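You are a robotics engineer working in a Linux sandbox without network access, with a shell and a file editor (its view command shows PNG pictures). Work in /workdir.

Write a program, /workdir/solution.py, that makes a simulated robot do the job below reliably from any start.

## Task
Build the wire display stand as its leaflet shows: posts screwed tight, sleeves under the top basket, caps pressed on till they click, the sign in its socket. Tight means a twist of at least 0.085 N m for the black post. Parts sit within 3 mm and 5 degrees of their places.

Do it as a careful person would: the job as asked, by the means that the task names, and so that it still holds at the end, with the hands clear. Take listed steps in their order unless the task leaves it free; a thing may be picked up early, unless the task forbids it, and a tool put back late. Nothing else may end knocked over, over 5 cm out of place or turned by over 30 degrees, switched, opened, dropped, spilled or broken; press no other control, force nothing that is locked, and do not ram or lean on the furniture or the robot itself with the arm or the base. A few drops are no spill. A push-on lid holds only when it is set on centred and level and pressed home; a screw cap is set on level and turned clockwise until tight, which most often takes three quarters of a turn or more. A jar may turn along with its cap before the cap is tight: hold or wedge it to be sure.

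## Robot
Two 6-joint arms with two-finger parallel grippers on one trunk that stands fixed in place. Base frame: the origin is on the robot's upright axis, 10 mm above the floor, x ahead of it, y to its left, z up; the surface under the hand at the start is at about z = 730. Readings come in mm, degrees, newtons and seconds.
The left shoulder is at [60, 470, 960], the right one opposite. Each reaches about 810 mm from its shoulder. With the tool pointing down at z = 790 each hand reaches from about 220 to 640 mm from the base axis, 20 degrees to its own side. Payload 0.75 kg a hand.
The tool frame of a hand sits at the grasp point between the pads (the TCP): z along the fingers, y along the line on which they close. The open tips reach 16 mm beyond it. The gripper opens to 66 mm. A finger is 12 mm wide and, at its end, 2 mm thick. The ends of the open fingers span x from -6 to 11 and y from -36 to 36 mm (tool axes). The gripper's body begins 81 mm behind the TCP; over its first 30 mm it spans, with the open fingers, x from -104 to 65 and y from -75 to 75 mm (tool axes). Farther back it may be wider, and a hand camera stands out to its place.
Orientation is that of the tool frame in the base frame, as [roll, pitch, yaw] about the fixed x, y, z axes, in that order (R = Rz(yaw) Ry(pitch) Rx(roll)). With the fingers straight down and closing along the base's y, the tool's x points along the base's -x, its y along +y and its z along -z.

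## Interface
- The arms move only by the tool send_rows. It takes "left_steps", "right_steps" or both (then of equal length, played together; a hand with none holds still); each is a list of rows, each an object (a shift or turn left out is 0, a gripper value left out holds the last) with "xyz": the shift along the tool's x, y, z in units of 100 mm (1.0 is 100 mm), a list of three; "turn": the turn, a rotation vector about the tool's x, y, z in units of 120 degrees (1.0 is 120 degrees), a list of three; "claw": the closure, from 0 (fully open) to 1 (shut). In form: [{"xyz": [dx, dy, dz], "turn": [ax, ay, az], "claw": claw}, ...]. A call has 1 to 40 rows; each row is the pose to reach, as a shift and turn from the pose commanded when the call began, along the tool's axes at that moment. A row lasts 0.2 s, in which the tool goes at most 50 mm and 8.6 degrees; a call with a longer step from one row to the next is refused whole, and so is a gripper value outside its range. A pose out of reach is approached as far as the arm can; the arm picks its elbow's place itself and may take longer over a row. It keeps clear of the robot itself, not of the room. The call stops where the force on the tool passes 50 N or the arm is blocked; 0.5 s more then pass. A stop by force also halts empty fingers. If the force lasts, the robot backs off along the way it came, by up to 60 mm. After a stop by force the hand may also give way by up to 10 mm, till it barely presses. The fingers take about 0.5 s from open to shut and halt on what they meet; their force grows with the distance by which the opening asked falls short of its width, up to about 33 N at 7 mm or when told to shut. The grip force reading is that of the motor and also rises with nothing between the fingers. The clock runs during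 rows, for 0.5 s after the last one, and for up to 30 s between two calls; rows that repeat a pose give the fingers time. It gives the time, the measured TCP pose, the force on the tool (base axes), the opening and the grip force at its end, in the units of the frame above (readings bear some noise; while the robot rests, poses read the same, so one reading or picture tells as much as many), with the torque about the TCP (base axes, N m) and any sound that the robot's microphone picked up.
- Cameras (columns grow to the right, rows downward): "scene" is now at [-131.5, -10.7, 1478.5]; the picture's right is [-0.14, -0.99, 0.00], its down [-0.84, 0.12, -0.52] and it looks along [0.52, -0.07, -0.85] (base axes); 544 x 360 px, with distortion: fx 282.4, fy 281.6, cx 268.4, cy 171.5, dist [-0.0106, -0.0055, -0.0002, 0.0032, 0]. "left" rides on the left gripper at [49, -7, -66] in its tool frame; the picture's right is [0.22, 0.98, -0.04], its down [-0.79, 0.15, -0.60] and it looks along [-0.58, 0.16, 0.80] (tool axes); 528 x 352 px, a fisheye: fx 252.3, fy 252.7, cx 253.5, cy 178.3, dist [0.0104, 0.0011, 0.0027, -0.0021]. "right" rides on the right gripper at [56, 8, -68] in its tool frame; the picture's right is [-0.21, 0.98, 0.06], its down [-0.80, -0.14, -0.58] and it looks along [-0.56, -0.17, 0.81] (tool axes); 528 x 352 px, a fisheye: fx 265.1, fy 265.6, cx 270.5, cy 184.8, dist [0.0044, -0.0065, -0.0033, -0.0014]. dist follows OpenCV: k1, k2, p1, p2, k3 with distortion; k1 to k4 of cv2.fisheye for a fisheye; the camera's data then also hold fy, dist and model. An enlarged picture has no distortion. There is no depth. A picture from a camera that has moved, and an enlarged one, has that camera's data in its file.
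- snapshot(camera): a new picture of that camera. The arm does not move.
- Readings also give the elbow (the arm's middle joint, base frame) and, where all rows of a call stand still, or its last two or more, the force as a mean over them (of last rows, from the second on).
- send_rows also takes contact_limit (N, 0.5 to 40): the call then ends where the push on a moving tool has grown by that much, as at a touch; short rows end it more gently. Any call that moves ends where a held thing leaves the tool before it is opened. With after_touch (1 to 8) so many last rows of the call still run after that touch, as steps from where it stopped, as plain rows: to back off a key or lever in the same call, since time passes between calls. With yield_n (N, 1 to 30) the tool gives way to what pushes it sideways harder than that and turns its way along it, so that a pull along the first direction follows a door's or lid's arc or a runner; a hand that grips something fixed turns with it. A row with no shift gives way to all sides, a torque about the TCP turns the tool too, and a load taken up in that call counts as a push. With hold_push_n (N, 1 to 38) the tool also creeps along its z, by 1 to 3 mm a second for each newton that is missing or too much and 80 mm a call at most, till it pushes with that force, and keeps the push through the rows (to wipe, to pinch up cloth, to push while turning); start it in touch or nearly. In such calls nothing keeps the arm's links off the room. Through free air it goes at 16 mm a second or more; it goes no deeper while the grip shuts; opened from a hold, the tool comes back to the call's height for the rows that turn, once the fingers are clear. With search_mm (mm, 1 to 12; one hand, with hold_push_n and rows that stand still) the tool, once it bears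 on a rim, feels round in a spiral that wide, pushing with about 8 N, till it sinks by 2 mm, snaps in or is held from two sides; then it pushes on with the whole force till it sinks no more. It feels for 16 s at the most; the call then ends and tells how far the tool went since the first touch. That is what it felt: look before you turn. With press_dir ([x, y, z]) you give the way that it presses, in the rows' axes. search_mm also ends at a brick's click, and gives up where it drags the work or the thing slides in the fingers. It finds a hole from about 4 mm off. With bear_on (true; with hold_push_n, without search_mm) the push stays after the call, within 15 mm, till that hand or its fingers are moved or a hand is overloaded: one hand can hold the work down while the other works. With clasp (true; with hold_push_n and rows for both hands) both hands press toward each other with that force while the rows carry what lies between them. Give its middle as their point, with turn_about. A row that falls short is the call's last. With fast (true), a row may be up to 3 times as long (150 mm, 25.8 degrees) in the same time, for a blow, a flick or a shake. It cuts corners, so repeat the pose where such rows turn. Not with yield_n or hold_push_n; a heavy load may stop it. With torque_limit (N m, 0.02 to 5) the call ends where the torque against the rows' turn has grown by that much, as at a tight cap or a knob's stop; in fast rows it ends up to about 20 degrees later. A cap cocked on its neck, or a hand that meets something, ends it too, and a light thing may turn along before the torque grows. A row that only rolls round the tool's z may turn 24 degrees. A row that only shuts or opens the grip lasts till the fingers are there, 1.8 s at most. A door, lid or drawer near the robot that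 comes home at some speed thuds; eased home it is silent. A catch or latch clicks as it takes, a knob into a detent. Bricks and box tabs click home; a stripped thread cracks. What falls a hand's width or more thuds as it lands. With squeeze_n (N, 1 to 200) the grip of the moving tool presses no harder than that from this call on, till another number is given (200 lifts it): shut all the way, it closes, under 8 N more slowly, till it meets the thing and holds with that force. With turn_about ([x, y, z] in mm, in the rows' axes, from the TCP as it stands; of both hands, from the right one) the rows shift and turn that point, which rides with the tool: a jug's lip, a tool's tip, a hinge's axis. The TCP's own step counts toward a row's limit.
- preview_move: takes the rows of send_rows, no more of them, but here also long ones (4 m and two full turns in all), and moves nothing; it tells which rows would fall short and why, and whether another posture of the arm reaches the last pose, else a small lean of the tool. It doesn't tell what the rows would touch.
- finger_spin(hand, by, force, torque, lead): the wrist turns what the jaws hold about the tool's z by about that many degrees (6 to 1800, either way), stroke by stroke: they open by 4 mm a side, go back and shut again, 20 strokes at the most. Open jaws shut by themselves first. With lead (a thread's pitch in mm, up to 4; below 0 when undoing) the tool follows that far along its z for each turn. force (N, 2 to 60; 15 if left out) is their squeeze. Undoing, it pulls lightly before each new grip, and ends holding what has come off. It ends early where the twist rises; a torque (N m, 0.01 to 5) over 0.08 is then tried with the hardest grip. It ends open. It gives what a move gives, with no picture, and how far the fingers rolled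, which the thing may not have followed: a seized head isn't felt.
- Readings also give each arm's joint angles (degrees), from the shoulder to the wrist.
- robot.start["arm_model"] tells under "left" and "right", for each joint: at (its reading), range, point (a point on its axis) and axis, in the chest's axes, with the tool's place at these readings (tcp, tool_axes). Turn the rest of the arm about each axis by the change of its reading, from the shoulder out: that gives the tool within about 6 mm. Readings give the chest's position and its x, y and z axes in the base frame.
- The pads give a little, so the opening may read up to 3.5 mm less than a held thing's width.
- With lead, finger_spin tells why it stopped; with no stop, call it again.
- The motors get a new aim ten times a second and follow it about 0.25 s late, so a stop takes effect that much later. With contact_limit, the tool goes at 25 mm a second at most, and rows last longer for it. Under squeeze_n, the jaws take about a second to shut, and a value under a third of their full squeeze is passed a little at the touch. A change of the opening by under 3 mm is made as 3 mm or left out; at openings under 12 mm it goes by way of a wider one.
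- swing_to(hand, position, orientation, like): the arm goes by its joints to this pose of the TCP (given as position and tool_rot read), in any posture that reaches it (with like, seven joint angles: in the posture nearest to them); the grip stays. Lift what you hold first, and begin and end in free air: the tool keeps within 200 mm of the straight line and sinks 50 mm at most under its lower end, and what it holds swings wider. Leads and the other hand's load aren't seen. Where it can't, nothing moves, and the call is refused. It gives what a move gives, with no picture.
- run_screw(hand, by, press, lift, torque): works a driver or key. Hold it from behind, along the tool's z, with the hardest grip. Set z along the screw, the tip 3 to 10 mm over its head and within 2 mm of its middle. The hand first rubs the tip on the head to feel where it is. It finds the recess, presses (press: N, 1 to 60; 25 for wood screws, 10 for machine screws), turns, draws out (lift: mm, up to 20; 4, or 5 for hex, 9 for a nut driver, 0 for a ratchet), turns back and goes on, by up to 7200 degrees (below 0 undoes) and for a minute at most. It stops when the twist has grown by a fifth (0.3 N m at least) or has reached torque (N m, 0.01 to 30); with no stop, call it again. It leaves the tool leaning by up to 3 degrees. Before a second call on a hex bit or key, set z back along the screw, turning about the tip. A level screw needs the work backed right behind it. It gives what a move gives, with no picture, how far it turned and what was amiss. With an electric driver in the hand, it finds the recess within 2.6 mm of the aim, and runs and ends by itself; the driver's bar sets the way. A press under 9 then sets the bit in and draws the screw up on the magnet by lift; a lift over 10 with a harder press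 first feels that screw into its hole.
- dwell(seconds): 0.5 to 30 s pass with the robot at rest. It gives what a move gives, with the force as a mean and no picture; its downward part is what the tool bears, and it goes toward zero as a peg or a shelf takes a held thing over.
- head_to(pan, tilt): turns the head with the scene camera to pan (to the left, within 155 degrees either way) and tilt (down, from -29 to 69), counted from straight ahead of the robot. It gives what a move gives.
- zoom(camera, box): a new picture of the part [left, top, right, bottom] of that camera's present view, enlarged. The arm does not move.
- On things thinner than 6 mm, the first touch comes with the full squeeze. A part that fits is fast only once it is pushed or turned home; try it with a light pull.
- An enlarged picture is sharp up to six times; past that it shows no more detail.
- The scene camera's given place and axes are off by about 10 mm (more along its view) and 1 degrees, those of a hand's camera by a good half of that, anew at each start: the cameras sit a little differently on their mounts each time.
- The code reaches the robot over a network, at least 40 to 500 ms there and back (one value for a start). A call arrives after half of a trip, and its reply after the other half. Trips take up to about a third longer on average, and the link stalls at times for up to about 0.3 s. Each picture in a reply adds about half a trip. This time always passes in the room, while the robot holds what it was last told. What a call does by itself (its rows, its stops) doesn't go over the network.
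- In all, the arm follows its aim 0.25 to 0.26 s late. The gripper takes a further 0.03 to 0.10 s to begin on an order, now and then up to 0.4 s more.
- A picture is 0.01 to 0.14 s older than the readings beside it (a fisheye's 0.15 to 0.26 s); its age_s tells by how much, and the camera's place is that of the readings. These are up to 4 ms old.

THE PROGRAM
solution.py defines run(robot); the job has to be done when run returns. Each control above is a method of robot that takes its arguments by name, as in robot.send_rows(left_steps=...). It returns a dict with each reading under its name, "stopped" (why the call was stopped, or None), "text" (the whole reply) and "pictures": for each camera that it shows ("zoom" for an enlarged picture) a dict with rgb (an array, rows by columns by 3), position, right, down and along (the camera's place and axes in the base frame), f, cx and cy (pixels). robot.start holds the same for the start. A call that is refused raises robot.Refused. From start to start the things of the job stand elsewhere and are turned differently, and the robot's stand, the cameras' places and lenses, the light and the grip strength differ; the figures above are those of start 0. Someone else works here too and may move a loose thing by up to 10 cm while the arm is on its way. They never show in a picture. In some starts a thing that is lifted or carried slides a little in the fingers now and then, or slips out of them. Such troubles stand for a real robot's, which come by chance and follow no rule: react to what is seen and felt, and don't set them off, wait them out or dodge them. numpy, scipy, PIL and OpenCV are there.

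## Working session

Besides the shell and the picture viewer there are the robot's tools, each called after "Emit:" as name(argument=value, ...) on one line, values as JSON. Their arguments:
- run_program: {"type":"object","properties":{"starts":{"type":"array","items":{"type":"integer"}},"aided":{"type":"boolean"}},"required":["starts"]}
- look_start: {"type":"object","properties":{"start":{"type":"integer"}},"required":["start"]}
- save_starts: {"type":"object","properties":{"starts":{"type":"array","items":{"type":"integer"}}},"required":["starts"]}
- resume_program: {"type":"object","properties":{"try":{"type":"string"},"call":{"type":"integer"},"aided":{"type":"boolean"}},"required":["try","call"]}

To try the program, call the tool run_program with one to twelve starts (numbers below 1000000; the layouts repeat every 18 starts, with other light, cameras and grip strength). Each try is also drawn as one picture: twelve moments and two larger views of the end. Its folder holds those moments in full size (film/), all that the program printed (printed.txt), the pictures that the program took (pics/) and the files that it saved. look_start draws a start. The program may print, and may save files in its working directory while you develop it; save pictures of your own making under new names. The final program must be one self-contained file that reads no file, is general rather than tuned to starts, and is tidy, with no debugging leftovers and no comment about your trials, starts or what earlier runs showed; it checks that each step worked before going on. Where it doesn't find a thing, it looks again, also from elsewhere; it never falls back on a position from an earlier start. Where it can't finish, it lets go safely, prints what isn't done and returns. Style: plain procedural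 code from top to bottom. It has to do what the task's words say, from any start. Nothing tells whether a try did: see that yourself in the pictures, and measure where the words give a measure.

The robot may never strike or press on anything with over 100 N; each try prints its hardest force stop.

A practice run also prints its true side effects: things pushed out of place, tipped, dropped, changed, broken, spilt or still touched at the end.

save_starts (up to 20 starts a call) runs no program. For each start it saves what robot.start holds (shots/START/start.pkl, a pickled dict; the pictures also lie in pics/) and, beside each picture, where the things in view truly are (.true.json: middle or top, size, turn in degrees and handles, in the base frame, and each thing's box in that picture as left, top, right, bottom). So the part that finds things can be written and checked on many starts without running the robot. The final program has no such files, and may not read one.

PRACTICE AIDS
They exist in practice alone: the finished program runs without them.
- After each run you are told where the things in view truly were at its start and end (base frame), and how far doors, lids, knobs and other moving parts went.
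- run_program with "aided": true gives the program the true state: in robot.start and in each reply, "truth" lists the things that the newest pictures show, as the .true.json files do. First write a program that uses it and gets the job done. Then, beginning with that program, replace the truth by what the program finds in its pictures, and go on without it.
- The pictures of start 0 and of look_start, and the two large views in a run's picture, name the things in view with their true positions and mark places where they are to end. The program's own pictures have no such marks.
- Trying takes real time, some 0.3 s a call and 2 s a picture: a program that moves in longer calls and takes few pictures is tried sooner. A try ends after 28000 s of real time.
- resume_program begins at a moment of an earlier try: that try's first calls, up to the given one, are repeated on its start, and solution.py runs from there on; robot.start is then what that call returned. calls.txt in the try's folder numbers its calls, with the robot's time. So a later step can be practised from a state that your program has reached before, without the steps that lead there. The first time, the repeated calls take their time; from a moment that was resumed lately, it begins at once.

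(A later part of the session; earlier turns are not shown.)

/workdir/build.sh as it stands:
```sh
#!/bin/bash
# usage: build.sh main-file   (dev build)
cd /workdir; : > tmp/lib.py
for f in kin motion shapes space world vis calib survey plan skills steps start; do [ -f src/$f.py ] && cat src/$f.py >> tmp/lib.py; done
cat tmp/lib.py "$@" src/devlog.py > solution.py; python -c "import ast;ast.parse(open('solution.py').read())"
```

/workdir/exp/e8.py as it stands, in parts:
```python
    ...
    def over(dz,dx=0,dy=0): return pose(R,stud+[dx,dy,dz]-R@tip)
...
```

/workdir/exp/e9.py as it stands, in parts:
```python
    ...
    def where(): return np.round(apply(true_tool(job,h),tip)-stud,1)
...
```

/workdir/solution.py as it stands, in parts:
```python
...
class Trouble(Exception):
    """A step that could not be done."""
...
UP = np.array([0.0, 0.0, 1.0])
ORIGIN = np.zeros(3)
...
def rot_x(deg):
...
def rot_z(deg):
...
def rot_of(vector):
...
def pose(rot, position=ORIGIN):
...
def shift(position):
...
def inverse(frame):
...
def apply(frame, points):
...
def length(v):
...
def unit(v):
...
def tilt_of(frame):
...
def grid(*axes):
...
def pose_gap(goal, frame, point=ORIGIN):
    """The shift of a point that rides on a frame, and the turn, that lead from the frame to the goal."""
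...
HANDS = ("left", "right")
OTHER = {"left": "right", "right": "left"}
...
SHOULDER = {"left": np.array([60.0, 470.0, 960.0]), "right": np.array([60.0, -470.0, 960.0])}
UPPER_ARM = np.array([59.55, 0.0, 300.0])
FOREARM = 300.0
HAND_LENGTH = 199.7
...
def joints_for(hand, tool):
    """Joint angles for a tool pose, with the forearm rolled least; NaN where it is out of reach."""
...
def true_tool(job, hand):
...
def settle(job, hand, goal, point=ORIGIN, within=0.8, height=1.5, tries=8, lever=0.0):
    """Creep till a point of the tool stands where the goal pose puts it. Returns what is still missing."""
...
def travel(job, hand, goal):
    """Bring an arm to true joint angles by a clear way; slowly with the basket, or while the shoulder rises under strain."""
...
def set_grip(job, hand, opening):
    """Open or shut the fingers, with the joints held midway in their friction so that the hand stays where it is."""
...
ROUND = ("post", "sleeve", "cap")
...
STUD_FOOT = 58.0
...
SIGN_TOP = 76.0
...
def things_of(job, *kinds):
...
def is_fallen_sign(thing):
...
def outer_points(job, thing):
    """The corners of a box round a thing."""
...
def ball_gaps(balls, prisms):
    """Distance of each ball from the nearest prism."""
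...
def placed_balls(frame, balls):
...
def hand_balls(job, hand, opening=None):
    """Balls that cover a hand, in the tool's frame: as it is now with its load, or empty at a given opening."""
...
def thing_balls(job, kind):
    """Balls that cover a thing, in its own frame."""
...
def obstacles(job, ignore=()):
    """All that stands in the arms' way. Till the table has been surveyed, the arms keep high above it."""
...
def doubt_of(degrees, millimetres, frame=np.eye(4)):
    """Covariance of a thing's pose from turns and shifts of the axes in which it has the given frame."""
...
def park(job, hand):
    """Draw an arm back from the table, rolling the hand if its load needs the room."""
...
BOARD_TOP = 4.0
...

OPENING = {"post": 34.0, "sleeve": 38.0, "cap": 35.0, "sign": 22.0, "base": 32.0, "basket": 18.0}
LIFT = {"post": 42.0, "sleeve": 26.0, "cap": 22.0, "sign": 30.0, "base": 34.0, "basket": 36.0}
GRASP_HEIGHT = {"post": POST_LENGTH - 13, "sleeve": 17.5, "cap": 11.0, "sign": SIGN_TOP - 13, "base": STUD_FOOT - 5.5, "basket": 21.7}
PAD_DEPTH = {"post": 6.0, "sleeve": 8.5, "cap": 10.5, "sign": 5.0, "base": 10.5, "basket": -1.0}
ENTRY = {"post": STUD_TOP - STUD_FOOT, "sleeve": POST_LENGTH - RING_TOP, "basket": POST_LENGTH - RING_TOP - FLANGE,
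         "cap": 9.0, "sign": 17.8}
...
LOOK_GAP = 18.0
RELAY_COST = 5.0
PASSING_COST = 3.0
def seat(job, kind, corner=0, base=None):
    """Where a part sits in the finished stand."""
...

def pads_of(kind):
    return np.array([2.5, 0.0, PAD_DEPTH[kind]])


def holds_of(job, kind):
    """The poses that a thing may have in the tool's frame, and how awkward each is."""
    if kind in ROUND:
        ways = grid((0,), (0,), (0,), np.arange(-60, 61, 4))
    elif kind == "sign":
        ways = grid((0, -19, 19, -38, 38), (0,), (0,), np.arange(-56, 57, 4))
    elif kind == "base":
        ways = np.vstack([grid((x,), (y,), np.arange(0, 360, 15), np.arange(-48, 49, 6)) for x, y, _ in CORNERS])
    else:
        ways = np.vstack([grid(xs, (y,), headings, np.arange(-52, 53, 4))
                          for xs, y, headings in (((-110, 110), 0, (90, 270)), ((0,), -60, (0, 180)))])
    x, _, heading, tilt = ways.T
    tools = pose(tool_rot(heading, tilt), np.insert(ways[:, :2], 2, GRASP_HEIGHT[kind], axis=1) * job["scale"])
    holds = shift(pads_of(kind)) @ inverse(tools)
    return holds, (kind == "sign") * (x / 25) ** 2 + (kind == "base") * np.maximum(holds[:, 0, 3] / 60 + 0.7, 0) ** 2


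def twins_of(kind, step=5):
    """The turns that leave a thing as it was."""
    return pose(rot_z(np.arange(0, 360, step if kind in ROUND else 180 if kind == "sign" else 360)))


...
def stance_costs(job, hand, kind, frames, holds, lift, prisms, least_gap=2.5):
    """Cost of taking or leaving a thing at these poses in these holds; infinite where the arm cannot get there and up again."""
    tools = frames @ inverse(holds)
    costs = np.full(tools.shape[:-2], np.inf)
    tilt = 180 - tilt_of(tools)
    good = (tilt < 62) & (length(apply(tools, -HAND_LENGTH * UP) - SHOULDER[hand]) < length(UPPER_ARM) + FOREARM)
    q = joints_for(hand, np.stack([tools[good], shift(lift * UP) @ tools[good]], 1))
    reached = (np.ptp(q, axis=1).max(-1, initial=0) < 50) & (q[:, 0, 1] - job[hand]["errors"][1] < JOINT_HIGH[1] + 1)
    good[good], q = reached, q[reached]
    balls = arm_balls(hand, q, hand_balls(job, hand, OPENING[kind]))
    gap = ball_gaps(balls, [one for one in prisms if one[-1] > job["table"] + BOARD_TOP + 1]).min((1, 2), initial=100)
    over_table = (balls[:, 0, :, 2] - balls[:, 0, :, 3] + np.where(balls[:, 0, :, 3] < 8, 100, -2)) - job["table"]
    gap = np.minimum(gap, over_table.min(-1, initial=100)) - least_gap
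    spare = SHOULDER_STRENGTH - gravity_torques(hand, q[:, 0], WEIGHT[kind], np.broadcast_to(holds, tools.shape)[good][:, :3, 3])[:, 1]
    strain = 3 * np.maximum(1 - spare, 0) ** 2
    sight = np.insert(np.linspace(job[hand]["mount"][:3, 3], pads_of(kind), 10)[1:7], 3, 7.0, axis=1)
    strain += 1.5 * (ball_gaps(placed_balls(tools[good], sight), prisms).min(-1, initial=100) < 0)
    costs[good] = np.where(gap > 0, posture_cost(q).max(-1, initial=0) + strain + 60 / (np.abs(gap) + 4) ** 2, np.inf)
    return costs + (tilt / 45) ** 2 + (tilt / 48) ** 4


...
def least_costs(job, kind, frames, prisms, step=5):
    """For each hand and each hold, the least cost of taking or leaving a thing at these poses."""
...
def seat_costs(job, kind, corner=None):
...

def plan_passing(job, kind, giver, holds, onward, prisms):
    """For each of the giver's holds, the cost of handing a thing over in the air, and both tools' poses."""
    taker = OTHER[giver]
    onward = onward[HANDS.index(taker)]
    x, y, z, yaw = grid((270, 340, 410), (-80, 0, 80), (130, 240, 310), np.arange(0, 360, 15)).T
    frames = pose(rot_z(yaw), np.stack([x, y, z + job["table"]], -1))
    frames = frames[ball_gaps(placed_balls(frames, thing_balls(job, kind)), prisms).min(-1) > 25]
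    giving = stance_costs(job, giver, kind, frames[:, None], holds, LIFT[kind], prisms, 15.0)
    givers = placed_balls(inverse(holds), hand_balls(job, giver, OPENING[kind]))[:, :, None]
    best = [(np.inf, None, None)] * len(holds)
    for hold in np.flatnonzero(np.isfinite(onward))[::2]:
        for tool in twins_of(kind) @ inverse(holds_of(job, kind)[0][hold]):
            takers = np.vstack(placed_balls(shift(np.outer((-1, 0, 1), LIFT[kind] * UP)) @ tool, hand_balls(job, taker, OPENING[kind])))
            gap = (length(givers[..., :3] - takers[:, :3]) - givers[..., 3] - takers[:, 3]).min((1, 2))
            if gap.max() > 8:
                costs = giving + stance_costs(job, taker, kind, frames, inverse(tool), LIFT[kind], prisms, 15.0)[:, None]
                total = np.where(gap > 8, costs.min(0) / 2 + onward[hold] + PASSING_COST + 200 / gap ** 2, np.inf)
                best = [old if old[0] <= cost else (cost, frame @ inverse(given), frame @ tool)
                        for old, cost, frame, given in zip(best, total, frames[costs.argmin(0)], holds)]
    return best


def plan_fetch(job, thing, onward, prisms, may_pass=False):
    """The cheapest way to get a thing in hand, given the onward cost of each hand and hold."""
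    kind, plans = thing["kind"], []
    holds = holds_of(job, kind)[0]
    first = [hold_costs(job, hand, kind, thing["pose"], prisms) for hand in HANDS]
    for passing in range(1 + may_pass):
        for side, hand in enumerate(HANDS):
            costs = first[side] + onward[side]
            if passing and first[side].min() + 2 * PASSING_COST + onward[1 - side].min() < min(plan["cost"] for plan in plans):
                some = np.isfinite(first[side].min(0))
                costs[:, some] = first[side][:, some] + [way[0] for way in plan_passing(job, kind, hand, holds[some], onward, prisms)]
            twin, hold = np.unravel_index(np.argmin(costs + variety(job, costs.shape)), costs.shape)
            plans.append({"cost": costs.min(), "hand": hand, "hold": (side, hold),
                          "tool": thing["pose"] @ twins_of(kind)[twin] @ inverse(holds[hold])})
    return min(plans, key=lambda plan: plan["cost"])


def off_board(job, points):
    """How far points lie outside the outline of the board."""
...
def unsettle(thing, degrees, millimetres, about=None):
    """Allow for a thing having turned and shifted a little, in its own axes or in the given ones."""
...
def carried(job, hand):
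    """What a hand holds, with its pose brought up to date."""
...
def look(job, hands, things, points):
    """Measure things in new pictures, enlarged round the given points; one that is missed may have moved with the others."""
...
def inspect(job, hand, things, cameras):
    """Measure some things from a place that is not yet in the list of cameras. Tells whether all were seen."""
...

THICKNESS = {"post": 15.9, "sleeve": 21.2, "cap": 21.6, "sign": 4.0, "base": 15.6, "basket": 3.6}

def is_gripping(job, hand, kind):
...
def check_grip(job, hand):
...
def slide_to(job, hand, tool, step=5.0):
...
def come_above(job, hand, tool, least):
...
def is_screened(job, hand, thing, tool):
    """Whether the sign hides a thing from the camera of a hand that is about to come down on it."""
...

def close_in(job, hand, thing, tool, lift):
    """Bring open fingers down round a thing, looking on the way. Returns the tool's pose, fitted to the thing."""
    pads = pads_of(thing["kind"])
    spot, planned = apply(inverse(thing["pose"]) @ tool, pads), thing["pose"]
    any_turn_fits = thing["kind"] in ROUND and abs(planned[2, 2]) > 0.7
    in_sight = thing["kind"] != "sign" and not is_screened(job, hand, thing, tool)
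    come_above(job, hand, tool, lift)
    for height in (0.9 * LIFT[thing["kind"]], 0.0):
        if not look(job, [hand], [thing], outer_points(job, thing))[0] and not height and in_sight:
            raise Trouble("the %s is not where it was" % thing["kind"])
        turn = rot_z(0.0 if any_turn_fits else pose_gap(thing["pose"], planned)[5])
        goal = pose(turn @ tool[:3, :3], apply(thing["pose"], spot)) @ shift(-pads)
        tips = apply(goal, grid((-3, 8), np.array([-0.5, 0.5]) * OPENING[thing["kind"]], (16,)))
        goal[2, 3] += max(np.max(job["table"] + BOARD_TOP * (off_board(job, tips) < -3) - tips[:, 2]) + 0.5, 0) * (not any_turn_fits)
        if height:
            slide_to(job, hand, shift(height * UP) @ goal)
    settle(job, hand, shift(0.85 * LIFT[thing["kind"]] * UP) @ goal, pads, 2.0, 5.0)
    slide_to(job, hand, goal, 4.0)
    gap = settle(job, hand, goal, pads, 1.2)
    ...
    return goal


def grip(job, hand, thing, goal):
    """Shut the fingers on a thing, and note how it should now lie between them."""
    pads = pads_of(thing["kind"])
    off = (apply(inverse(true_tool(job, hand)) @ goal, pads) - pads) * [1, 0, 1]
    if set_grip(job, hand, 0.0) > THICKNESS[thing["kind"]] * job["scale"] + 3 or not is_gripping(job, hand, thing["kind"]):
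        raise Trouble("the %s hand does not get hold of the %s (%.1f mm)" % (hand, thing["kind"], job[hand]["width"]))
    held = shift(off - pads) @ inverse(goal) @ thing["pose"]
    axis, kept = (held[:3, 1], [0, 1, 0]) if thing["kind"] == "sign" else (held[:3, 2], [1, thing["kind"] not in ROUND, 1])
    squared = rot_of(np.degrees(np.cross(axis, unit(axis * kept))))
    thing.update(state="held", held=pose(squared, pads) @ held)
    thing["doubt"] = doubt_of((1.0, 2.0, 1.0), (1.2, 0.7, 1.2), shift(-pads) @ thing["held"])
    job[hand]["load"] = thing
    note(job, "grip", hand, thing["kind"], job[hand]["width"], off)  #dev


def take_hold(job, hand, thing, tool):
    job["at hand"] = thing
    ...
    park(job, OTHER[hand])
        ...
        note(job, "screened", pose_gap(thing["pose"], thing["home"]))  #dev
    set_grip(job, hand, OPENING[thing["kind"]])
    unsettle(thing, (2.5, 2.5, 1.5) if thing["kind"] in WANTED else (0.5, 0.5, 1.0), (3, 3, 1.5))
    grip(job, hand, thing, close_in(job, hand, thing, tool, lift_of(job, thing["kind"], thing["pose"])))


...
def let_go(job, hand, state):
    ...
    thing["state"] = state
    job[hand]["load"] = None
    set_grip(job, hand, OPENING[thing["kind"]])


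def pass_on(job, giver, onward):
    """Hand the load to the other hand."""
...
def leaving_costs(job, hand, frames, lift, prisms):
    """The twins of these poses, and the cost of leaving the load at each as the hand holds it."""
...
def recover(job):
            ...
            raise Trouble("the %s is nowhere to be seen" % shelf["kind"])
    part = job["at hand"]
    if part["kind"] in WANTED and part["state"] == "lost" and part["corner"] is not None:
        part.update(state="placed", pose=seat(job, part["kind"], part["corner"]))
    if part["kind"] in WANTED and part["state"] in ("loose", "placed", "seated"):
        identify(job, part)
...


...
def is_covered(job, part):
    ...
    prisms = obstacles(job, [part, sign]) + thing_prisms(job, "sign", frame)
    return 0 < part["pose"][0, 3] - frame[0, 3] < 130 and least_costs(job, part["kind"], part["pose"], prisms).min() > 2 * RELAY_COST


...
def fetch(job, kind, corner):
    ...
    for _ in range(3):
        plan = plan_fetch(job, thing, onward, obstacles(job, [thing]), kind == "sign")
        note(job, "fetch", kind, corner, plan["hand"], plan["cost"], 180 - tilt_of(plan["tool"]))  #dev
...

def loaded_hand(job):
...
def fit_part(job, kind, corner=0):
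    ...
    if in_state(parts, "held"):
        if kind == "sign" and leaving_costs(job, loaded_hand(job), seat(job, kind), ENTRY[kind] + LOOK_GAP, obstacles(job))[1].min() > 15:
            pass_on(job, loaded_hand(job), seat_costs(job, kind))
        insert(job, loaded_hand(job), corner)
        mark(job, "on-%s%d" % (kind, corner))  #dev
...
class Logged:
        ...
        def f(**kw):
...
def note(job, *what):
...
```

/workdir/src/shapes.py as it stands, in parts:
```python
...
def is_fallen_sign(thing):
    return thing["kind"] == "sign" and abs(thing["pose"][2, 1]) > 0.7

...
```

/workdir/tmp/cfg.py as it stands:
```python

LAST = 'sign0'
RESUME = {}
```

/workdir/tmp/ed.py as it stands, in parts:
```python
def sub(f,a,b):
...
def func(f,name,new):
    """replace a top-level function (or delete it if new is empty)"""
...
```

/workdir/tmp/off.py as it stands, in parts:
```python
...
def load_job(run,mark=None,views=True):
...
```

View /workdir/tmp/s.png

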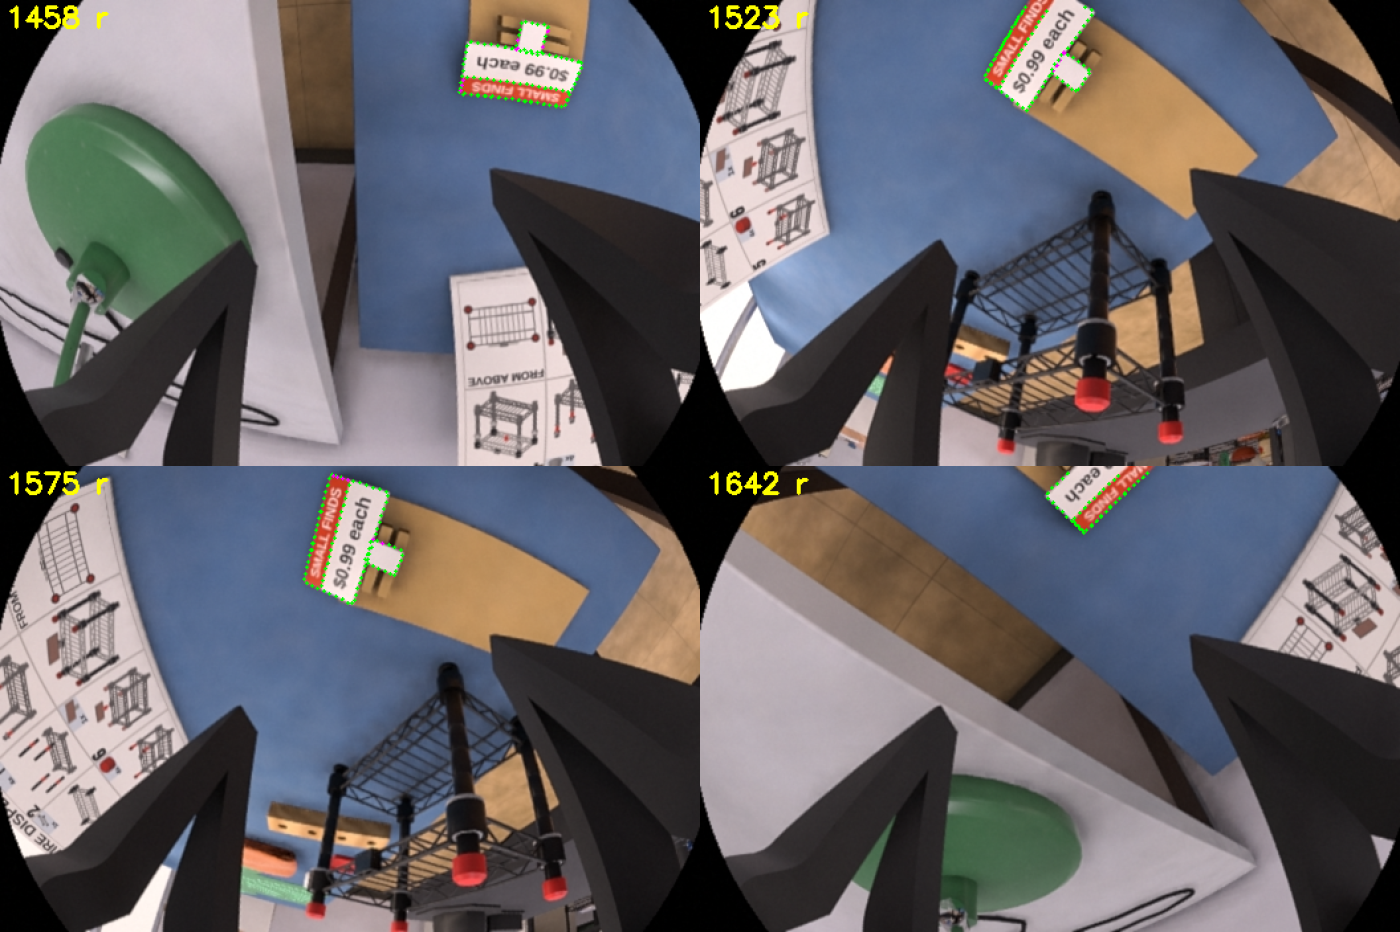

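```bash
cd /workdir && cat src/space.py; grep -n 'WEIGHT' src/*.py; sed -n '/^def park/,/^def face/p;/^def face/,/^def /p' src/calib.py; sed -n '/^def tool_rot/,/^def /p;/^def yaw_of/,/^def /p;/^def joints_for/,/^def /p' src/kin.py
```

```text
# ---------------------------------------------------------------- keeping clear of things

# Balls (x, y, z, radius) that cover one finger, from its pad outward, and the rest of the hand.
FINGER_BALLS = np.array([[0, 1, 13, 3], [5, 1, 13, 3], [-1, 2.5, 6, 4], [6, 2.5, 6, 4], [-3, 4, -2, 5], [8, 4, -2, 5],
                         [-5, 6, -12, 6.5], [9, 6, -12, 6.5], [-8, 10, -25, 9], [10, 10, -25, 9],
                         [-11, 16, -42, 13], [12, 16, -42, 13], [-13, 20, -62, 18], [13, 20, -62, 18]])
HAND_BALLS = np.vstack([grid((-6, 6), (-61, -44, -27, 27, 44, 61), (-89,), (16,)), grid((-15, 15), (-12, 12), (-96,), (22,)),
                        [[-88, -8, -115, 32], [-88, 8, -115, 32], [-50, 0, -135, 25], [42, 0, -110, 16],
                         [0, 0, -125, 40], [0, 0, -160, 38], [0, 0, -200, 38]]])
JOINT_TRAVEL = np.array([9.0, 9.0, 7.0, 3.0, 4.5, 2.5])     # mm that the hand goes for a degree of each joint


def prism(centre, yaw, half, rounding, bottom, top):
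    """An upright obstacle whose ground plan is a rectangle, widened all round by the rounding."""
    return [centre[0], centre[1], np.cos(np.radians(yaw)), np.sin(np.radians(yaw)), *half, rounding, bottom, top]


def ball_gaps(balls, prisms):
    """Distance of each ball from the nearest prism."""
    x, y, z, radius = np.moveaxis(balls, -1, 0).astype(np.float32)
    gap = np.full(x.shape, 1000.0, np.float32)
    for cx, cy, c, s, half_x, half_y, rounding, bottom, top in np.float32(prisms):
        along = np.maximum(np.abs(c * (x - cx) + s * (y - cy)) - half_x, 0)
        across = np.maximum(np.abs(c * (y - cy) - s * (x - cx)) - half_y, 0)
        beside = np.maximum(np.sqrt(along ** 2 + across ** 2) - rounding, 0)
        beyond = np.maximum(np.maximum(bottom - z, z - top), 0)
        gap = np.minimum(gap, np.sqrt(beside ** 2 + beyond ** 2))
    return gap - radius


def placed_balls(frame, balls):
    centres = apply(frame, balls[:, :3])
    return np.concatenate([centres, np.broadcast_to(balls[:, 3:], centres.shape[:-1] + (1,))], -1)


def hand_balls(job, hand, opening=None):
    """Balls that cover a hand, in the tool's frame: as it is now with its load, or empty at a given opening."""
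    arm = job[hand]
    finger = FINGER_BALLS + [0, (arm["width"] if opening is None else opening) / 2, 0, 0]
    camera = np.append(apply(arm["mount"], [0, 0, -9.0]), 15.0)
    balls = [finger, finger * [1, -1, 1, 1], HAND_BALLS, [camera, (camera + [42, 0, -110, 11]) / 2]]
    if opening is None and arm["load"]:
        balls.append(placed_balls(arm["load"]["held"], thing_balls(job, arm["load"]["kind"])))
    return np.vstack(balls)


def arm_balls(hand, q, balls):
    tool, points, _ = chain(hand, q)
    share = np.linspace(0.15, 1.0, 7)[:, None]
    fore = points[..., 3:4, :] * (1 - share) + points[..., 2:3, :] * share
    return np.concatenate([placed_balls(tool, balls), np.insert(fore, 3, 38.0, axis=-1)], -2)


def clearance(job, hand, q, balls, prisms):
    """Least distance of an arm at joint angles q from the prisms."""
    return ball_gaps(arm_balls(hand, q, balls), prisms).min(-1)


def gap_to_other_arm(job, hand, q, balls, drop=0.0):
    """Least distance of an arm at joint angles q from the other one, which may yet come down by the given drop."""
    mine = arm_balls(hand, q, balls).astype(np.float32)
    gap = np.full(mine.shape[:-1], 1000.0)
    for ball in arm_balls(OTHER[hand], true_joints(job, OTHER[hand]), hand_balls(job, OTHER[hand])).astype(np.float32):
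        x, y, z = np.moveaxis(mine[..., :3] - ball[:3], -1, 0)
        gap = np.minimum(gap, np.sqrt(x ** 2 + y ** 2 + (z - np.clip(z, -drop, 0)) ** 2) - ball[3])
    return (gap - mine[..., 3]).min(-1) - 10.0


def free_room(job, hand, q, balls, prisms):
    return np.minimum(clearance(job, hand, q, balls, prisms), gap_to_other_arm(job, hand, q, balls))


def waypoints(hand, ends, count, chance):
    """Postures by chance round the way between two, and right above both, in the order of the detour that they make."""
    spread = np.array([12, 12, 15, 25, 25, 30]) * chance.uniform(0.2, 2.0, (count, 1))
    between = ends[0] + (ends[1] - ends[0]) * np.clip(chance.uniform(-0.3, 1.3, (count, 1)), 0, 1)
    between += spread * (chance.normal(size=(count, 6)) - [0, 1, 0.3, 0, 0, 0])
    tools, rises = forward(hand, ends)[np.arange(count) % 2], chance.uniform(0.15, 1, (count, 1)) ** 2
    above = pose(rot_of(15 * rises * chance.normal(size=(count, 3))) @ tools[:, :3, :3],
                 tools[:, :3, 3] + 250 * rises * chance.normal(UP, 0.25, (count, 3)))
    q = np.vstack([np.clip(between, JOINT_LOW, JOINT_HIGH), joints_for(hand, above[:count // 3])])
    q = q[(np.abs(q[:, 4]) > 10) & (q[:, 2] < 142) & (forward(hand, q)[:, 0, 3] > 190)]
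    return q[np.argsort(length((q[:, None] - ends) * JOINT_TRAVEL).sum(1))]


def route(job, hand, goal):
    """Joint angles to pass, one after the other, on a clear way to the goal."""
    ends, balls, prisms = np.array([true_joints(job, hand), goal]), hand_balls(job, hand), obstacles(job)

    def gaps(q):
        return np.stack([clearance(job, hand, q, balls, prisms), gap_to_other_arm(job, hand, q, balls)], -1)

    def is_clear(first, last):
        qs = np.linspace(first, last, 3 + int(length((last - first) * JOINT_TRAVEL) / 12))
        heights = forward(hand, qs)[:, 2, 3]
        needed = np.min(at_ends - 1.0 + length((qs[:, None] - ends) * JOINT_TRAVEL)[..., None] * margin / 240, axis=1)
        too_heavy = last[1] < first[1] - 1 and burden(job, hand, qs[-len(qs) // 2:])[:, 1].max() > SHOULDER_STRENGTH
        return heights.min() > min(heights[0], heights[-1]) - 30 and not too_heavy and np.all(gaps(qs) >= np.minimum(needed, margin))

    at_ends = gaps(ends)
    for count, margin in ((150, 20.0), (400, 12.0), (900, 6.0)):
        if is_clear(*ends):
            return [goal]
        nodes = waypoints(hand, ends, count, job["chance"])
        nodes = np.vstack([ends, nodes[(gaps(nodes).min(-1) > margin + 6) & (burden(job, hand, nodes)[:, 1] < SHOULDER_STRENGTH)]])
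        links, groups = np.zeros((len(nodes),) * 2), np.arange(len(nodes))
        for new in range(2, len(nodes)):
            spans = length((nodes[:new] - nodes[new]) * JOINT_TRAVEL)
            for old in {0, 1, *np.argsort(spans)[:4]}:
                pair = [new, old] if groups[old] == groups[1] else [old, new]
                if groups[0] != groups[1] and groups[old] != groups[new] and is_clear(*nodes[pair]):
                    links[old, new], groups[groups == groups[new]] = spans[old], groups[old]
        if groups[0] == groups[1]:
            onward, path = dijkstra(links, directed=False, indices=1, return_predecessors=True)[1], [0]
            while path[-1] != 1:
                path.append(onward[path[-1]])
                if len(path) > 2 and is_clear(nodes[path[-3]], nodes[path[-1]]):
                    del path[-2]
            return nodes[path[1:]]
    job["goal"] = hand, goal  #dev
    mark(job, "route-%d" % job["robot"].n)  #dev
    raise Trouble("the %s arm finds no clear way" % hand)
src/motion.py:5:WEIGHT = {"base": 0.0, "basket": 0.38, "post": 0.03, "sleeve": 0.0, "cap": 0.0, "sign": 0.0}
src/motion.py:22:        return gravity_torques(hand, q, WEIGHT[load["kind"]], load["held"][:3, 3])
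src/plan.py:87:    spare = SHOULDER_STRENGTH - gravity_torques(hand, q[:, 0], WEIGHT[kind], np.broadcast_to(holds, tools.shape)[good][:, :3, 3])[:, 1]
def park(job, hand):
    """Draw an arm back from the table, rolling the hand if its load needs the room."""
    now = true_joints(job, hand)
    if np.abs(now - PARKED)[:5].max() > 8:
        q = PARKED + np.outer(np.arange(-120, 121, 30), np.eye(6)[5])
        room = np.minimum(free_room(job, hand, q, hand_balls(job, hand), obstacles(job)), 60)
        ahead = arm_balls(hand, q, hand_balls(job, hand))[..., 0].max(-1) * bool(job[hand]["load"])
        travel(job, hand, q[np.argmax(room - np.abs(q[:, 5]) / 10 - ahead / 10)])


def viewpoints(job, hand, target, distances, rolls=(0,), margin=22.0, ignore=()):
    """Joint angles from which a hand's camera has the target in clear sight, and the camera's places there."""
    heading, tilt, roll, distance = grid(np.arange(-60, 61, 15), np.arange(-20, 61, 10), rolls, distances).T
    rots = tool_rot(bearing(hand, target) + heading, tilt, roll)
    cameras = target - distance[:, None] * (rots @ CLEAR_SIGHT)
    q = joints_for(hand, pose(rots, cameras - rots @ job[hand]["mount"][:3, 3]))
    good = (np.abs(q[:, 4]) > 12) & (q[:, 2] < 142)
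    q, cameras = q[good], cameras[good]
    good = free_room(job, hand, q, hand_balls(job, hand), obstacles(job)) > margin
    if job["surveyed"]:
        sight = target + unit(cameras - target)[:, None] * np.arange(30.0, min(distances), 8.0)[:, None]
        seen = good & (ball_gaps(np.insert(sight, 3, 0.0, axis=-1), obstacles(job, ignore)).min(-1) > 8)
        good = seen if seen.any() else good
    return q[good], cameras[good]


def variety(job, shape):
    """Extra costs by chance, so that a step that is tried again goes another way."""
    return min(job["attempt"], 2) * job["chance"].uniform(size=shape)


def askance_cost(cameras, things):
    """How much a sign among these things shows only its edge to cameras at these places."""
    return sum(10 * np.maximum(0.6 - np.abs(unit(apply(inverse(thing["pose"]), cameras) - 50 * UP)[:, 1]), 0)
               for thing in things if thing["kind"] == "sign")


def face(job, hand, target, distances=(200, 250, 300, 360, 440), avoid=(), things=()):
def face(job, hand, target, distances=(200, 250, 300, 360, 440), avoid=(), things=()):
    """Turn a hand's camera on a point, from steeply above if it can, and from elsewhere than the places to avoid."""
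    q, cameras = viewpoints(job, hand, target, distances, (-60, 0, 60), ignore=things)
    if not len(q):
        raise Trouble("the %s hand finds no place to look from" % hand)
    cost = length(cameras - target) / 100 - 4 * unit(cameras - target)[:, 2] + length(q - true_joints(job, hand)) / 120
    cost += askance_cost(cameras, things) + variety(job, len(q))
    for place in avoid:
        cost += 4 * np.exp(-length(unit(cameras - target) - unit(place - target)) ** 2 / 0.15)
    travel(job, hand, q[np.argmin(cost)])
    return cameras[np.argmin(cost)]


def search_shelf(pic, rods, frames, hidden, blurs):
def yaw_of(frame):
    return angle_of(frame[..., 1, 0], frame[..., 0, 0])


def tilt_of(frame):
def joints_for(hand, tool):
    """Joint angles for a tool pose, with the forearm rolled least; NaN where it is out of reach."""
    s = SIDE[hand]
    wrist = tool[..., :3, 3] - HAND_LENGTH * tool[..., :3, 2] - SHOULDER[hand]
    upper, span, crook = length(UPPER_ARM), length(wrist), angle_of(UPPER_ARM[0], UPPER_ARM[2])
    raised = np.arccos(np.clip((upper ** 2 + span ** 2 - FOREARM ** 2) / (2 * upper * span), -1, 1))
    bent = np.arccos(np.clip((span ** 2 - upper ** 2 - FOREARM ** 2) / (2 * upper * FOREARM), -1, 1))
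    yaw = angle_of(wrist[..., 1], wrist[..., 0])
    q1 = angle_of(length(wrist[..., :2]), wrist[..., 2]) - np.degrees(raised) - crook
    q2 = np.degrees(bent) + crook
    link = rot_y(90.0 - q1 - q2) @ rot_z(-yaw) @ tool[..., :3, :3] @ TOOL_IN_LINK.T
    q3 = wrap(angle_of(link[..., 1, 0], -link[..., 2, 0]), 180.0)
    link = rot_x(-q3) @ link
    q4 = angle_of(-link[..., 2, 0], link[..., 0, 0])
    q5 = angle_of(-link[..., 1, 2], link[..., 1, 1])
    q = np.stack([s * yaw, q1, q2, s * q3, q4, s * q5], -1)
    return np.where(np.all((q >= JOINT_LOW) & (q <= JOINT_HIGH), -1, keepdims=True), q, np.nan)


def solve_near(hand, goal, q, point=ORIGIN):
def tool_rot(heading, tilt, roll=0.0):
    """Tool axes: fingers tilted from straight down toward the heading, then rolled about themselves."""
    return rot_z(heading) @ rot_y(180.0 - tilt) @ rot_z(roll)


def bearing(hand, point):
```

```bash
cd /workdir/tmp && cat > e3.py <<'EOF'
from ed import *
sub('motion','"sign": 0.0}','"sign": 0.0, "tongue": 0.0}')
sub('plan','''OPENING = {"post": 34.0, "sleeve": 38.0, "cap": 35.0, "sign": 22.0,''','''# Each kind of thing has its own grip; "tongue" is the one for a sign that has fallen over.
OPENING = {"post": 34.0, "sleeve": 38.0, "cap": 35.0, "sign": 22.0, "tongue": 34.0,''')
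sub('plan','"sign": 30.0, "base": 34.0','"sign": 30.0, "tongue": 30.0, "base": 34.0')
sub('plan','"sign": SIGN_TOP - 13, "base": STUD_FOOT - 5.5, "basket": 21.7}','"sign": SIGN_TOP - 13, "tongue": 11.0,\n                "base": STUD_FOOT - 5.5, "basket": 21.7}')
sub('plan','"sign": 5.0, "base": 10.5','"sign": 5.0, "tongue": 13.5, "base": 10.5')
sub('plan','''    elif kind == "base":
        ways = np''','''    elif kind == "tongue":
        ways = grid((0,), (0,), (90,), np.ravel(np.outer((-1, 1), np.arange(54, 139, 6))))
    elif kind == "base":
        ways = np''')
sub('plan','180 if kind == "sign" else 360','360 if kind in ("base", "basket") else 180')
sub('plan','''def pads_of(kind):''','''def grip_of(thing, tool):
    return "tongue" if thing["kind"] == "sign" and abs(tool[:3, 1] @ thing["pose"][:3, 0]) > 0.7 else thing["kind"]


def pads_of(kind):''')
sub('plan','good = (tilt < 62) & (length(apply(tools, -HAND_LENGTH * UP) - SHOULDER[hand]) < length(UPPER_ARM) + FOREARM)',
 'good = length(apply(tools, -HAND_LENGTH * UP) - SHOULDER[hand]) < length(UPPER_ARM) + FOREARM\n    good &= tilt < (100 if kind == "tongue" else 62)')
func('plan','plan_passing','''def plan_passing(job, kind, giver, holds, onward, prisms):
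    """For each of the giver's holds, the cost of handing the sign over in the air, and both tools' poses.

    One that is held by its tongue is offered aslant, and may then be handed back.
    """
    taker, taken, lift = OTHER[giver], holds_of(job, "sign")[0], LIFT["sign"]
    after = onward[HANDS.index(taker)]
    if kind == "tongue":
        after = np.minimum(after, [way[0] for way in plan_passing(job, "sign", taker, taken, onward, prisms)])
    x, y, z, yaw, lean = grid((270, 340, 410), (-80, 0, 80), (130, 240, 310), np.arange(0, 360, 15),
                              (-48, -30, 30, 48) if kind == "tongue" else (0,)).T
    frames = pose(rot_z(yaw) @ rot_x(lean), np.stack([x, y, z + job["table"]], -1))
    frames = frames[ball_gaps(placed_balls(frames, thing_balls(job, "sign")), prisms).min(-1) > 25]
    giving = stance_costs(job, giver, kind, frames[:, None], holds, lift, prisms, 15.0)
    frames, giving = frames[np.isfinite(giving).any(1)], giving[np.isfinite(giving).any(1)]
    givers = placed_balls(inverse(holds), hand_balls(job, giver, OPENING[kind]))[:, :, None]
    best = [(np.inf, None, None)] * len(holds)
    for hold in np.flatnonzero(np.isfinite(after))[::2]:
        for tool in twins_of("sign") @ inverse(taken[hold]):
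            takers = np.vstack(placed_balls(shift(np.outer((-1, 0, 1), lift * UP)) @ tool, hand_balls(job, taker, OPENING["sign"])))
            gap = (length(givers[..., :3] - takers[:, :3]) - givers[..., 3] - takers[:, 3]).min((1, 2))
            if gap.max() > 8 and len(frames):
                costs = giving + stance_costs(job, taker, "sign", frames, inverse(tool), lift, prisms, 15.0)[:, None]
                total = np.where(gap > 8, costs.min(0) / 2 + after[hold] + PASSING_COST + 200 / gap ** 2, np.inf)
                best = [old if old[0] <= cost else (cost, frame @ inverse(given), frame @ tool)
                        for old, cost, frame, given in zip(best, total, frames[costs.argmin(0)], holds)]
    return best
''')
sub('plan','''    kind, plans = thing["kind"], []
''','''    kind, plans = "tongue" if is_fallen_sign(thing) else thing["kind"], []
''')
sub('plan','costs = first[side] + onward[side]\n','costs = first[side] + (np.inf if kind == "tongue" else onward[side])\n')
func('skills','close_in','''def close_in(job, hand, thing, tool, lift, up=UP):
    """Bring open fingers down round a thing, looking on the way. Returns the tool's pose, fitted to the thing."""
    kind, planned = grip_of(thing, tool), thing["pose"]
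    pads = pads_of(kind)
    spot = apply(inverse(planned) @ tool, pads)
    any_turn_fits = kind in ROUND and abs(planned[2, 2]) > 0.7
    in_sight = kind != "sign" and not is_screened(job, hand, thing, tool)
    come_above(job, hand, shift(lift * (up - UP)) @ tool, lift)
    for height in (0.9 * LIFT[kind], 0.0):
        if not look(job, [hand], [thing], outer_points(job, thing))[0] and not height and in_sight:
            raise Trouble("the %s is not where it was" % thing["kind"])
        turn = rot_z(0.0 if any_turn_fits else pose_gap(thing["pose"], planned)[5])
        goal = pose(turn @ tool[:3, :3], apply(thing["pose"], spot)) @ shift(-pads)
        tips = apply(goal, grid((-3, 8), np.array([-0.5, 0.5]) * OPENING[kind], (16,)))
        goal[2, 3] += max(np.max(job["table"] + BOARD_TOP * (off_board(job, tips) < -3) - tips[:, 2]) + 0.5, 0) * (not any_turn_fits)
        if height:
            slide_to(job, hand, shift(height * up) @ goal)
    settle(job, hand, shift(0.85 * LIFT[kind] * up) @ goal, pads, 2.0, 5.0)
    slide_to(job, hand, goal, 4.0)
    gap = settle(job, hand, goal, pads, 1.2)
    note(job, "close in", kind, gap)  #dev
    if length(gap * [1, 1, 0.7 if kind in ("base", "post", "tongue") else 1]) > 3.5:
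        raise Trouble("the %s hand does not get round the %s" % (hand, kind))
    return goal
''')
func('skills','grip','''def grip(job, hand, thing, goal):
    """Shut the fingers on a thing, and note how it should now lie between them."""
    kind = grip_of(thing, goal)
    pads = pads_of(kind)
    off = (apply(inverse(true_tool(job, hand)) @ goal, pads) - pads) * [1, 0, 1]
    if set_grip(job, hand, 0.0) > THICKNESS[kind] * job["scale"] + 3 or not is_gripping(job, hand, kind):
        raise Trouble("the %s hand does not get hold of the %s (%.1f mm)" % (hand, kind, job[hand]["width"]))
    held = shift(off - pads) @ inverse(goal) @ thing["pose"]
    axis = held[:3, {"tongue": 0, "sign": 1}.get(kind, 2)]
    squared = rot_of(np.degrees(np.cross(axis, unit(axis * ([0, 1, 0] if thing["kind"] == "sign" else [1, kind not in ROUND, 1])))))
    thing.update(state="held", held=pose(squared, pads) @ held)
    thing["doubt"] = doubt_of((1.0, 2.0, 1.0), (1.2, 0.7, 1.2), shift(-pads) @ thing["held"])
    thing["as gripped"] = {key: thing[key] for key in ("held", "doubt")}
    job[hand]["load"] = thing
    note(job, "grip", hand, kind, job[hand]["width"], off)  #dev
''')
sub('skills','"sign": 4.0, "base": 15.6','"sign": 4.0, "tongue": 20.0, "base": 15.6')
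sub('skills','''    set_grip(job, hand, OPENING[thing["kind"]])
    unsettle(thing, (2.5''','''    set_grip(job, hand, OPENING[grip_of(thing, tool)])
    unsettle(thing, (2.5''')
sub('skills','''    job[hand]["load"] = None
    set_grip(job, hand, OPENING[thing["kind"]])''','''    job[hand]["load"] = None
    set_grip(job, hand, OPENING[grip_of(thing, true_tool(job, hand))])''')
func('skills','pass_on','''def pass_on(job, giver):
    """Hand the sign to the other hand."""
    taker, sign = OTHER[giver], carried(job, giver)
    kind = grip_of(sign, true_tool(job, giver))
    if kind == "tongue":
        unsettle(sign, (3, 0, 3), 0.0)
        look(job, [giver], [sign], outer_points(job, sign))
    cost, giving, taking = plan_passing(job, kind, giver, sign["held"][None], seat_costs(job, "sign"), obstacles(job))[0]
    note(job, "pass", kind, cost)  #dev
    if cost == np.inf:
        raise Trouble("the sign cannot be handed over")
    taken = inverse(taking) @ giving @ sign["held"]
    park(job, taker)
    travel(job, giver, joints_for(giver, giving))
    settle(job, giver, giving, within=2.0, height=2.0)
    check_grip(job, giver)
    unsettle(carried(job, giver), 2.5, 2.0, giving)
    if kind == "tongue":
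        inspect(job, taker, [sign], [])
    set_grip(job, taker, OPENING["sign"])
    goal = close_in(job, taker, sign, sign["pose"] @ inverse(taken), LIFT["sign"], sign["pose"][:3, 2])
    grip(job, taker, sign, goal)
    job[giver]["load"] = None
    set_grip(job, giver, OPENING[kind])
    tool = true_tool(job, giver)
    slide_to(job, giver, shift(LIFT[kind] * (-tool[:3, 2] if kind == "tongue" else UP)) @ tool)
    check_grip(job, taker)
''')
sub('steps','''        if kind == "sign" and leaving_costs(job, loaded_hand(job), seat(job, kind), ENTRY[kind] + LOOK_GAP, obstacles(job))[1].min() > 15:
            pass_on(job, loaded_hand(job), seat_costs(job, kind))
''','''        for _ in range(2 * (kind == "sign")):
            if leaving_costs(job, loaded_hand(job), seat(job, kind), ENTRY[kind] + LOOK_GAP, obstacles(job))[1].min() > limit:
                pass_on(job, loaded_hand(job))
'''.replace('for _ in range(2 * (kind == "sign")):','for limit in (15, 30) if kind == "sign" else ():'))
sub('steps','plan = plan_fetch(job, thing, onward, obstacles(job, [thing]), kind == "sign")','plan = plan_fetch(job, thing, onward, obstacles(job, [thing] + [job["board"]] * is_fallen_sign(thing)), kind == "sign")')
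sub('steps','''    part = job["at hand"]
''','''    part = job["at hand"]
    if part["kind"] == "sign" and part["state"] == "held":
        part.update(part["as gripped"])
''')
sub('steps','''    return 0 < part["pose"][0, 3] - frame[0, 3] < 130 and least_costs(job, part["kind"], part["pose"], prisms).min() > 2 * RELAY_COST''',
'''    is_behind = 0 < part["pose"][0, 3] - frame[0, 3] < 130 and not is_fallen_sign(sign)
    return is_behind and least_costs(job, part["kind"], part["pose"], prisms).min() > 2 * RELAY_COST''')
EOF
python e3.py; cd .. && ./build.sh && cd tmp && python names.py ../solution.py | grep -v 'unused local'; cat > v3.py <<'EOF'
from off import *
import resource
def test(run,mark,frame):
    job=load_job(run,mark,False); job['verbose']=0; job.setdefault('board shift',ORIGIN)
    sign=things_of(job,'sign')[0]; sign['pose']=frame(job,sign['pose'])
    t=time.time(); onward=seat_costs(job,'sign')
    plan=plan_fetch(job,sign,onward,obstacles(job,[sign,job['board']]),True)
    print(run,sign['pose'][:3,3],onward.min(1),plan['hand'],'%.1f'%plan['cost'],'tilt %.0f'%(180-tilt_of(plan['tool'])),joints_for(plan['hand'],plan['tool']),'%.0fs'%(time.time()-t),resource.getrusage(0).ru_maxrss//1000)
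    if plan['cost']==np.inf: return
    sign['state']='held'; h=plan['hand']
    c,g,k=plan_passing(job,'tongue',h,(inverse(plan['tool'])@sign['pose'])[None],onward,obstacles(job))[0]
    fr=g@inverse(plan['tool'])@sign['pose']
    print('   %.1f'%c,fr[:3,3],'lean %.0f'%tilt_of(fr),'giver %.0f'%(180-tilt_of(g)),joints_for(h,g),'taker %.0f'%(180-tilt_of(k)),joints_for(OTHER[h],k),(inverse(fr)@k)[:3,3])
A=lambda job,f: pose(rot_z(-84.0)@rot_x(-110.0),[544,-149,772])
test('049_start169','cap2',A)
B=lambda job,f: pose(rot_z(-84.0)@rot_x(-90.0),[f[0,3]+32,f[1,3],job['table']+2])
test('049_start169','cap2',B)
test('049_start172','cap2',B)
EOF
python v3.py
```

```text
undefined trace in succeeds
undefined NAMES in carry_out
unused top: ['base64', 'fit_part', 'thaw']
dups ['take_picture', 'run']
049_start169 [ 544. -149.  772.] [1.31 1.37] right 11.3 tilt 4 [33.68 59.65 45.6  -1.96 71.22 28.25] 5s 399
   11.3 [ 340.     80.   1056.97] lean 48 giver 66 [ 52.43  21.66  80.65  66.43  37.43 -78.59] taker 55 [ 51.2  -14.67 114.59  -2.49  24.68  67.47] [-0.53  0.   64.78]
049_start169 [ 571.21 -148.63  748.97] [1.31 1.37] right 9.5 tilt 12 [33.54 60.99 47.54 -6.31 60.94 30.1 ] 5s 419
   9.3 [ 270.     80.   1056.97] lean 48 giver 54 [ 66.85  13.94  84.8   14.03  28.25 -17.22] taker 55 [ 51.92 -20.47 119.73  23.28  27.99  36.21] [-0.53 -0.   64.78]
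049_start172 [ 591.39 -212.47  741.4 ] [0.92 1.04] right 9.0 tilt 12 [26.94 57.86 55.44 -5.17 55.57 23.45] 7s 421
   8.6 [ 270.    80.  1049.4] lean 48 giver 54 [ 66.85  14.22  85.82  14.63  26.99 -17.91] taker 54 [ 49.05 -19.18 118.96  31.75  32.24  27.09] [-0.14  0.   66.57]
```

```bash
cd /workdir && python mk.py sign0 049_start169:cap2
```

```text
049_start169 call 1407
```

Emit:
resume_program(try="049_start169", call=1407, aided=true)

```text
start 169: the program ran to its end; ended at 2301 s after 103 calls; force stops 0; side effects: none; picture: runs/050_start169/film.png
truly, at the start (base frame, mm): stand base middle [601.0, 92.0, 778.0], turned -78.0 degrees; top basket middle [435.0, 39.0, 757.0], turned -86.0 degrees; price sign middle [539.0, -153.0, 785.0], turned -83.0 degrees; tapered sleeve middle [504.0, -241.0, 758.0], turned 87.0 degrees; tapered sleeve middle [653.0, -181.0, 758.0], turned -116.0 degrees; tapered sleeve middle [496.0, -191.0, 762.0], turned 28.0 degrees; tapered sleeve middle [590.0, -168.0, 760.0], turned 6.0 degrees; black post middle [382.0, 280.0, 820.0], turned -169.0 degrees; post cap middle [416.0, -146.0, 757.0], turned 98.0 degrees; black post middle [433.0, 291.0, 820.0], turned -35.0 degrees; post cap middle [607.0, -90.0, 754.0], turned 64.0 degrees; black post middle [484.0, 301.0, 820.0], turned 51.0 degrees; post cap middle [336.0, -159.0, 754.0], turned -94.0 degrees; black post middle [534.0, 312.0, 820.0], turned -102.0 degrees; post cap middle [433.0, -230.0, 754.0], turned 136.0 degrees; cork parts board middle [475.0, -152.0, 754.0], turned -85.0 degrees
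truly, at the end (base frame, mm): stand base middle [415.0, 44.0, 778.0], turned -101.0 degrees; top basket middle [416.0, 44.0, 907.0], turned -102.0 degrees; price sign middle [572.0, -151.0, 761.0], turned -85.0 degrees; black post middle [339.0, -46.0, 871.0], turned 22.0 degrees; post cap middle [381.0, 157.0, 940.0], turned 14.0 degrees; black post middle [491.0, 134.0, 871.0], turned 176.0 degrees; post cap middle [450.0, -69.0, 940.0], turned 105.0 degrees; black post middle [381.0, 157.0, 871.0], turned -87.0 degrees; post cap middle [491.0, 134.0, 940.0], turned -74.0 degrees; black post middle [450.0, -69.0, 871.0], turned 84.0 degrees; post cap middle [339.0, -46.0, 940.0], turned 123.0 degrees; cork parts board middle [475.0, -152.0, 754.0], turned -85.0 degrees; desk lamp middle [574.0, -458.0, 1134.0], turned -50.0 degrees; post holder middle [458.0, 296.0, 761.0], turned -78.0 degrees; red tray middle [367.0, 482.0, 752.0], turned -88.0 degrees; stand leaflet middle [851.0, 60.0, 873.0], turned -72.0 degrees
truly, parts that move: desk lamp switch slides from 0 (shut) to 2 (open) mm: -0 at the start, -0 to -0 on the way, -0 at the end
Setback: the sign is not where it was.
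TypeError: can't multiply sequence by non-int of type 'numpy.bool'
real 122 s, cpu 15 s
```

```bash
cd /workdir/tmp && python - <<'EOF'
from ed import *
sub('shapes','return thing["kind"] == "sign" and abs(thing["pose"][2, 1]) > 0.7','return thing["kind"] == "sign" and bool(abs(thing["pose"][2, 1]) > 0.7)')
EOF
cd .. && grep -v '  fit' runs/050_start169/notes.txt | tail; python mk.py sign0 049_start169:cap2
```

```text
11 TROUBLE fit_part > fetch > locate <run_path>.Trouble: the sign is not where it was
19 shelf base 0.84 [ 0.49 -0.55  0.26  0.15 -0.27  0.36]
30 identify sign [0.02 0.02 0.02 0.02 0.02 0.02 0.02 0.02 0.02 0.02 0.02 0.02 0.02 0.02 0.02 0.02 0.02 0.02 0.02] [ 541.86 -123.26  751.09] 0.95
84 found sign [0.4, 0.14, 0.13, 0.11, 0.95] [0.3  0.   0.   0.   0.81 0.33 0.26 0.36]
94 identify sign [0.52 0.87 0.9  0.9  0.58] [ 543.12 -148.73  773.23] 110.83
carry_out:2945 > succeeds:2932 > fit_part:2873 > fetch:2851 TypeError: can't multiply sequence by non-int of type 'numpy.bool'
049_start169 call 1407
```

Emit:
resume_program(try="049_start169", call=1407, aided=true)

```text
start 169: the program ran to its end; ended at 2617 s after 314 calls; force stops 0; side effects: rack sign was dropped, not set down; picture: runs/051_start169/film.png
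truly, at the start (base frame, mm): stand base middle [601.0, 92.0, 778.0], turned -78.0 degrees; top basket middle [435.0, 39.0, 757.0], turned -86.0 degrees; price sign middle [539.0, -153.0, 785.0], turned -83.0 degrees; tapered sleeve middle [504.0, -241.0, 758.0], turned 87.0 degrees; tapered sleeve middle [653.0, -181.0, 758.0], turned -116.0 degrees; tapered sleeve middle [496.0, -191.0, 762.0], turned 28.0 degrees; tapered sleeve middle [590.0, -168.0, 760.0], turned 6.0 degrees; black post middle [382.0, 280.0, 820.0], turned -169.0 degrees; post cap middle [416.0, -146.0, 757.0], turned 98.0 degrees; black post middle [433.0, 291.0, 820.0], turned -35.0 degrees; post cap middle [607.0, -90.0, 754.0], turned 64.0 degrees; black post middle [484.0, 301.0, 820.0], turned 51.0 degrees; post cap middle [336.0, -159.0, 754.0], turned -94.0 degrees; black post middle [534.0, 312.0, 820.0], turned -102.0 degrees; post cap middle [433.0, -230.0, 754.0], turned 136.0 degrees; cork parts board middle [475.0, -152.0, 754.0], turned -85.0 degrees
truly, at the end (base frame, mm): stand base middle [415.0, 44.0, 778.0], turned -101.0 degrees; top basket middle [416.0, 44.0, 907.0], turned -102.0 degrees; price sign middle [559.0, -33.0, 748.0], turned -100.0 degrees; black post middle [491.0, 134.0, 871.0], turned 176.0 degrees; post cap middle [450.0, -69.0, 940.0], turned 105.0 degrees; black post middle [381.0, 157.0, 871.0], turned -87.0 degrees; post cap middle [491.0, 134.0, 940.0], turned -74.0 degrees; black post middle [450.0, -69.0, 871.0], turned 84.0 degrees; post cap middle [339.0, -46.0, 940.0], turned 123.0 degrees; post holder middle [458.0, 296.0, 761.0], turned -78.0 degrees; red tray middle [367.0, 482.0, 752.0], turned -88.0 degrees; desk lamp middle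 [574.0, -458.0, 1134.0], turned -50.0 degrees; cork parts board middle [474.0, -152.0, 754.0], turned -85.0 degrees; desk lamp switch middle [659.0, -448.0, 928.0], slid to -0.0 (shut 0.0, open 2.0); price block middle [394.0, 645.0, 767.0], turned -34.0 degrees; folded orange t-shirt middle [557.0, 566.0, 775.0]
truly, parts that move: desk lamp switch slides from 0 (shut) to 2 (open) mm: -0 at the start, -0 to -0 on the way, -0 at the end
Setback: the sign is not where it was.
Setback: the right arm was stopped on its way.
Setback: no hand can bring the sign to the stand.
Setback: no hand can bring the sign to the stand.
Setback: no hand can bring the sign to the stand.
Setback: no hand can bring the sign to the stand.
undone: fit the sign []
real 407 s, cpu 60 s
```

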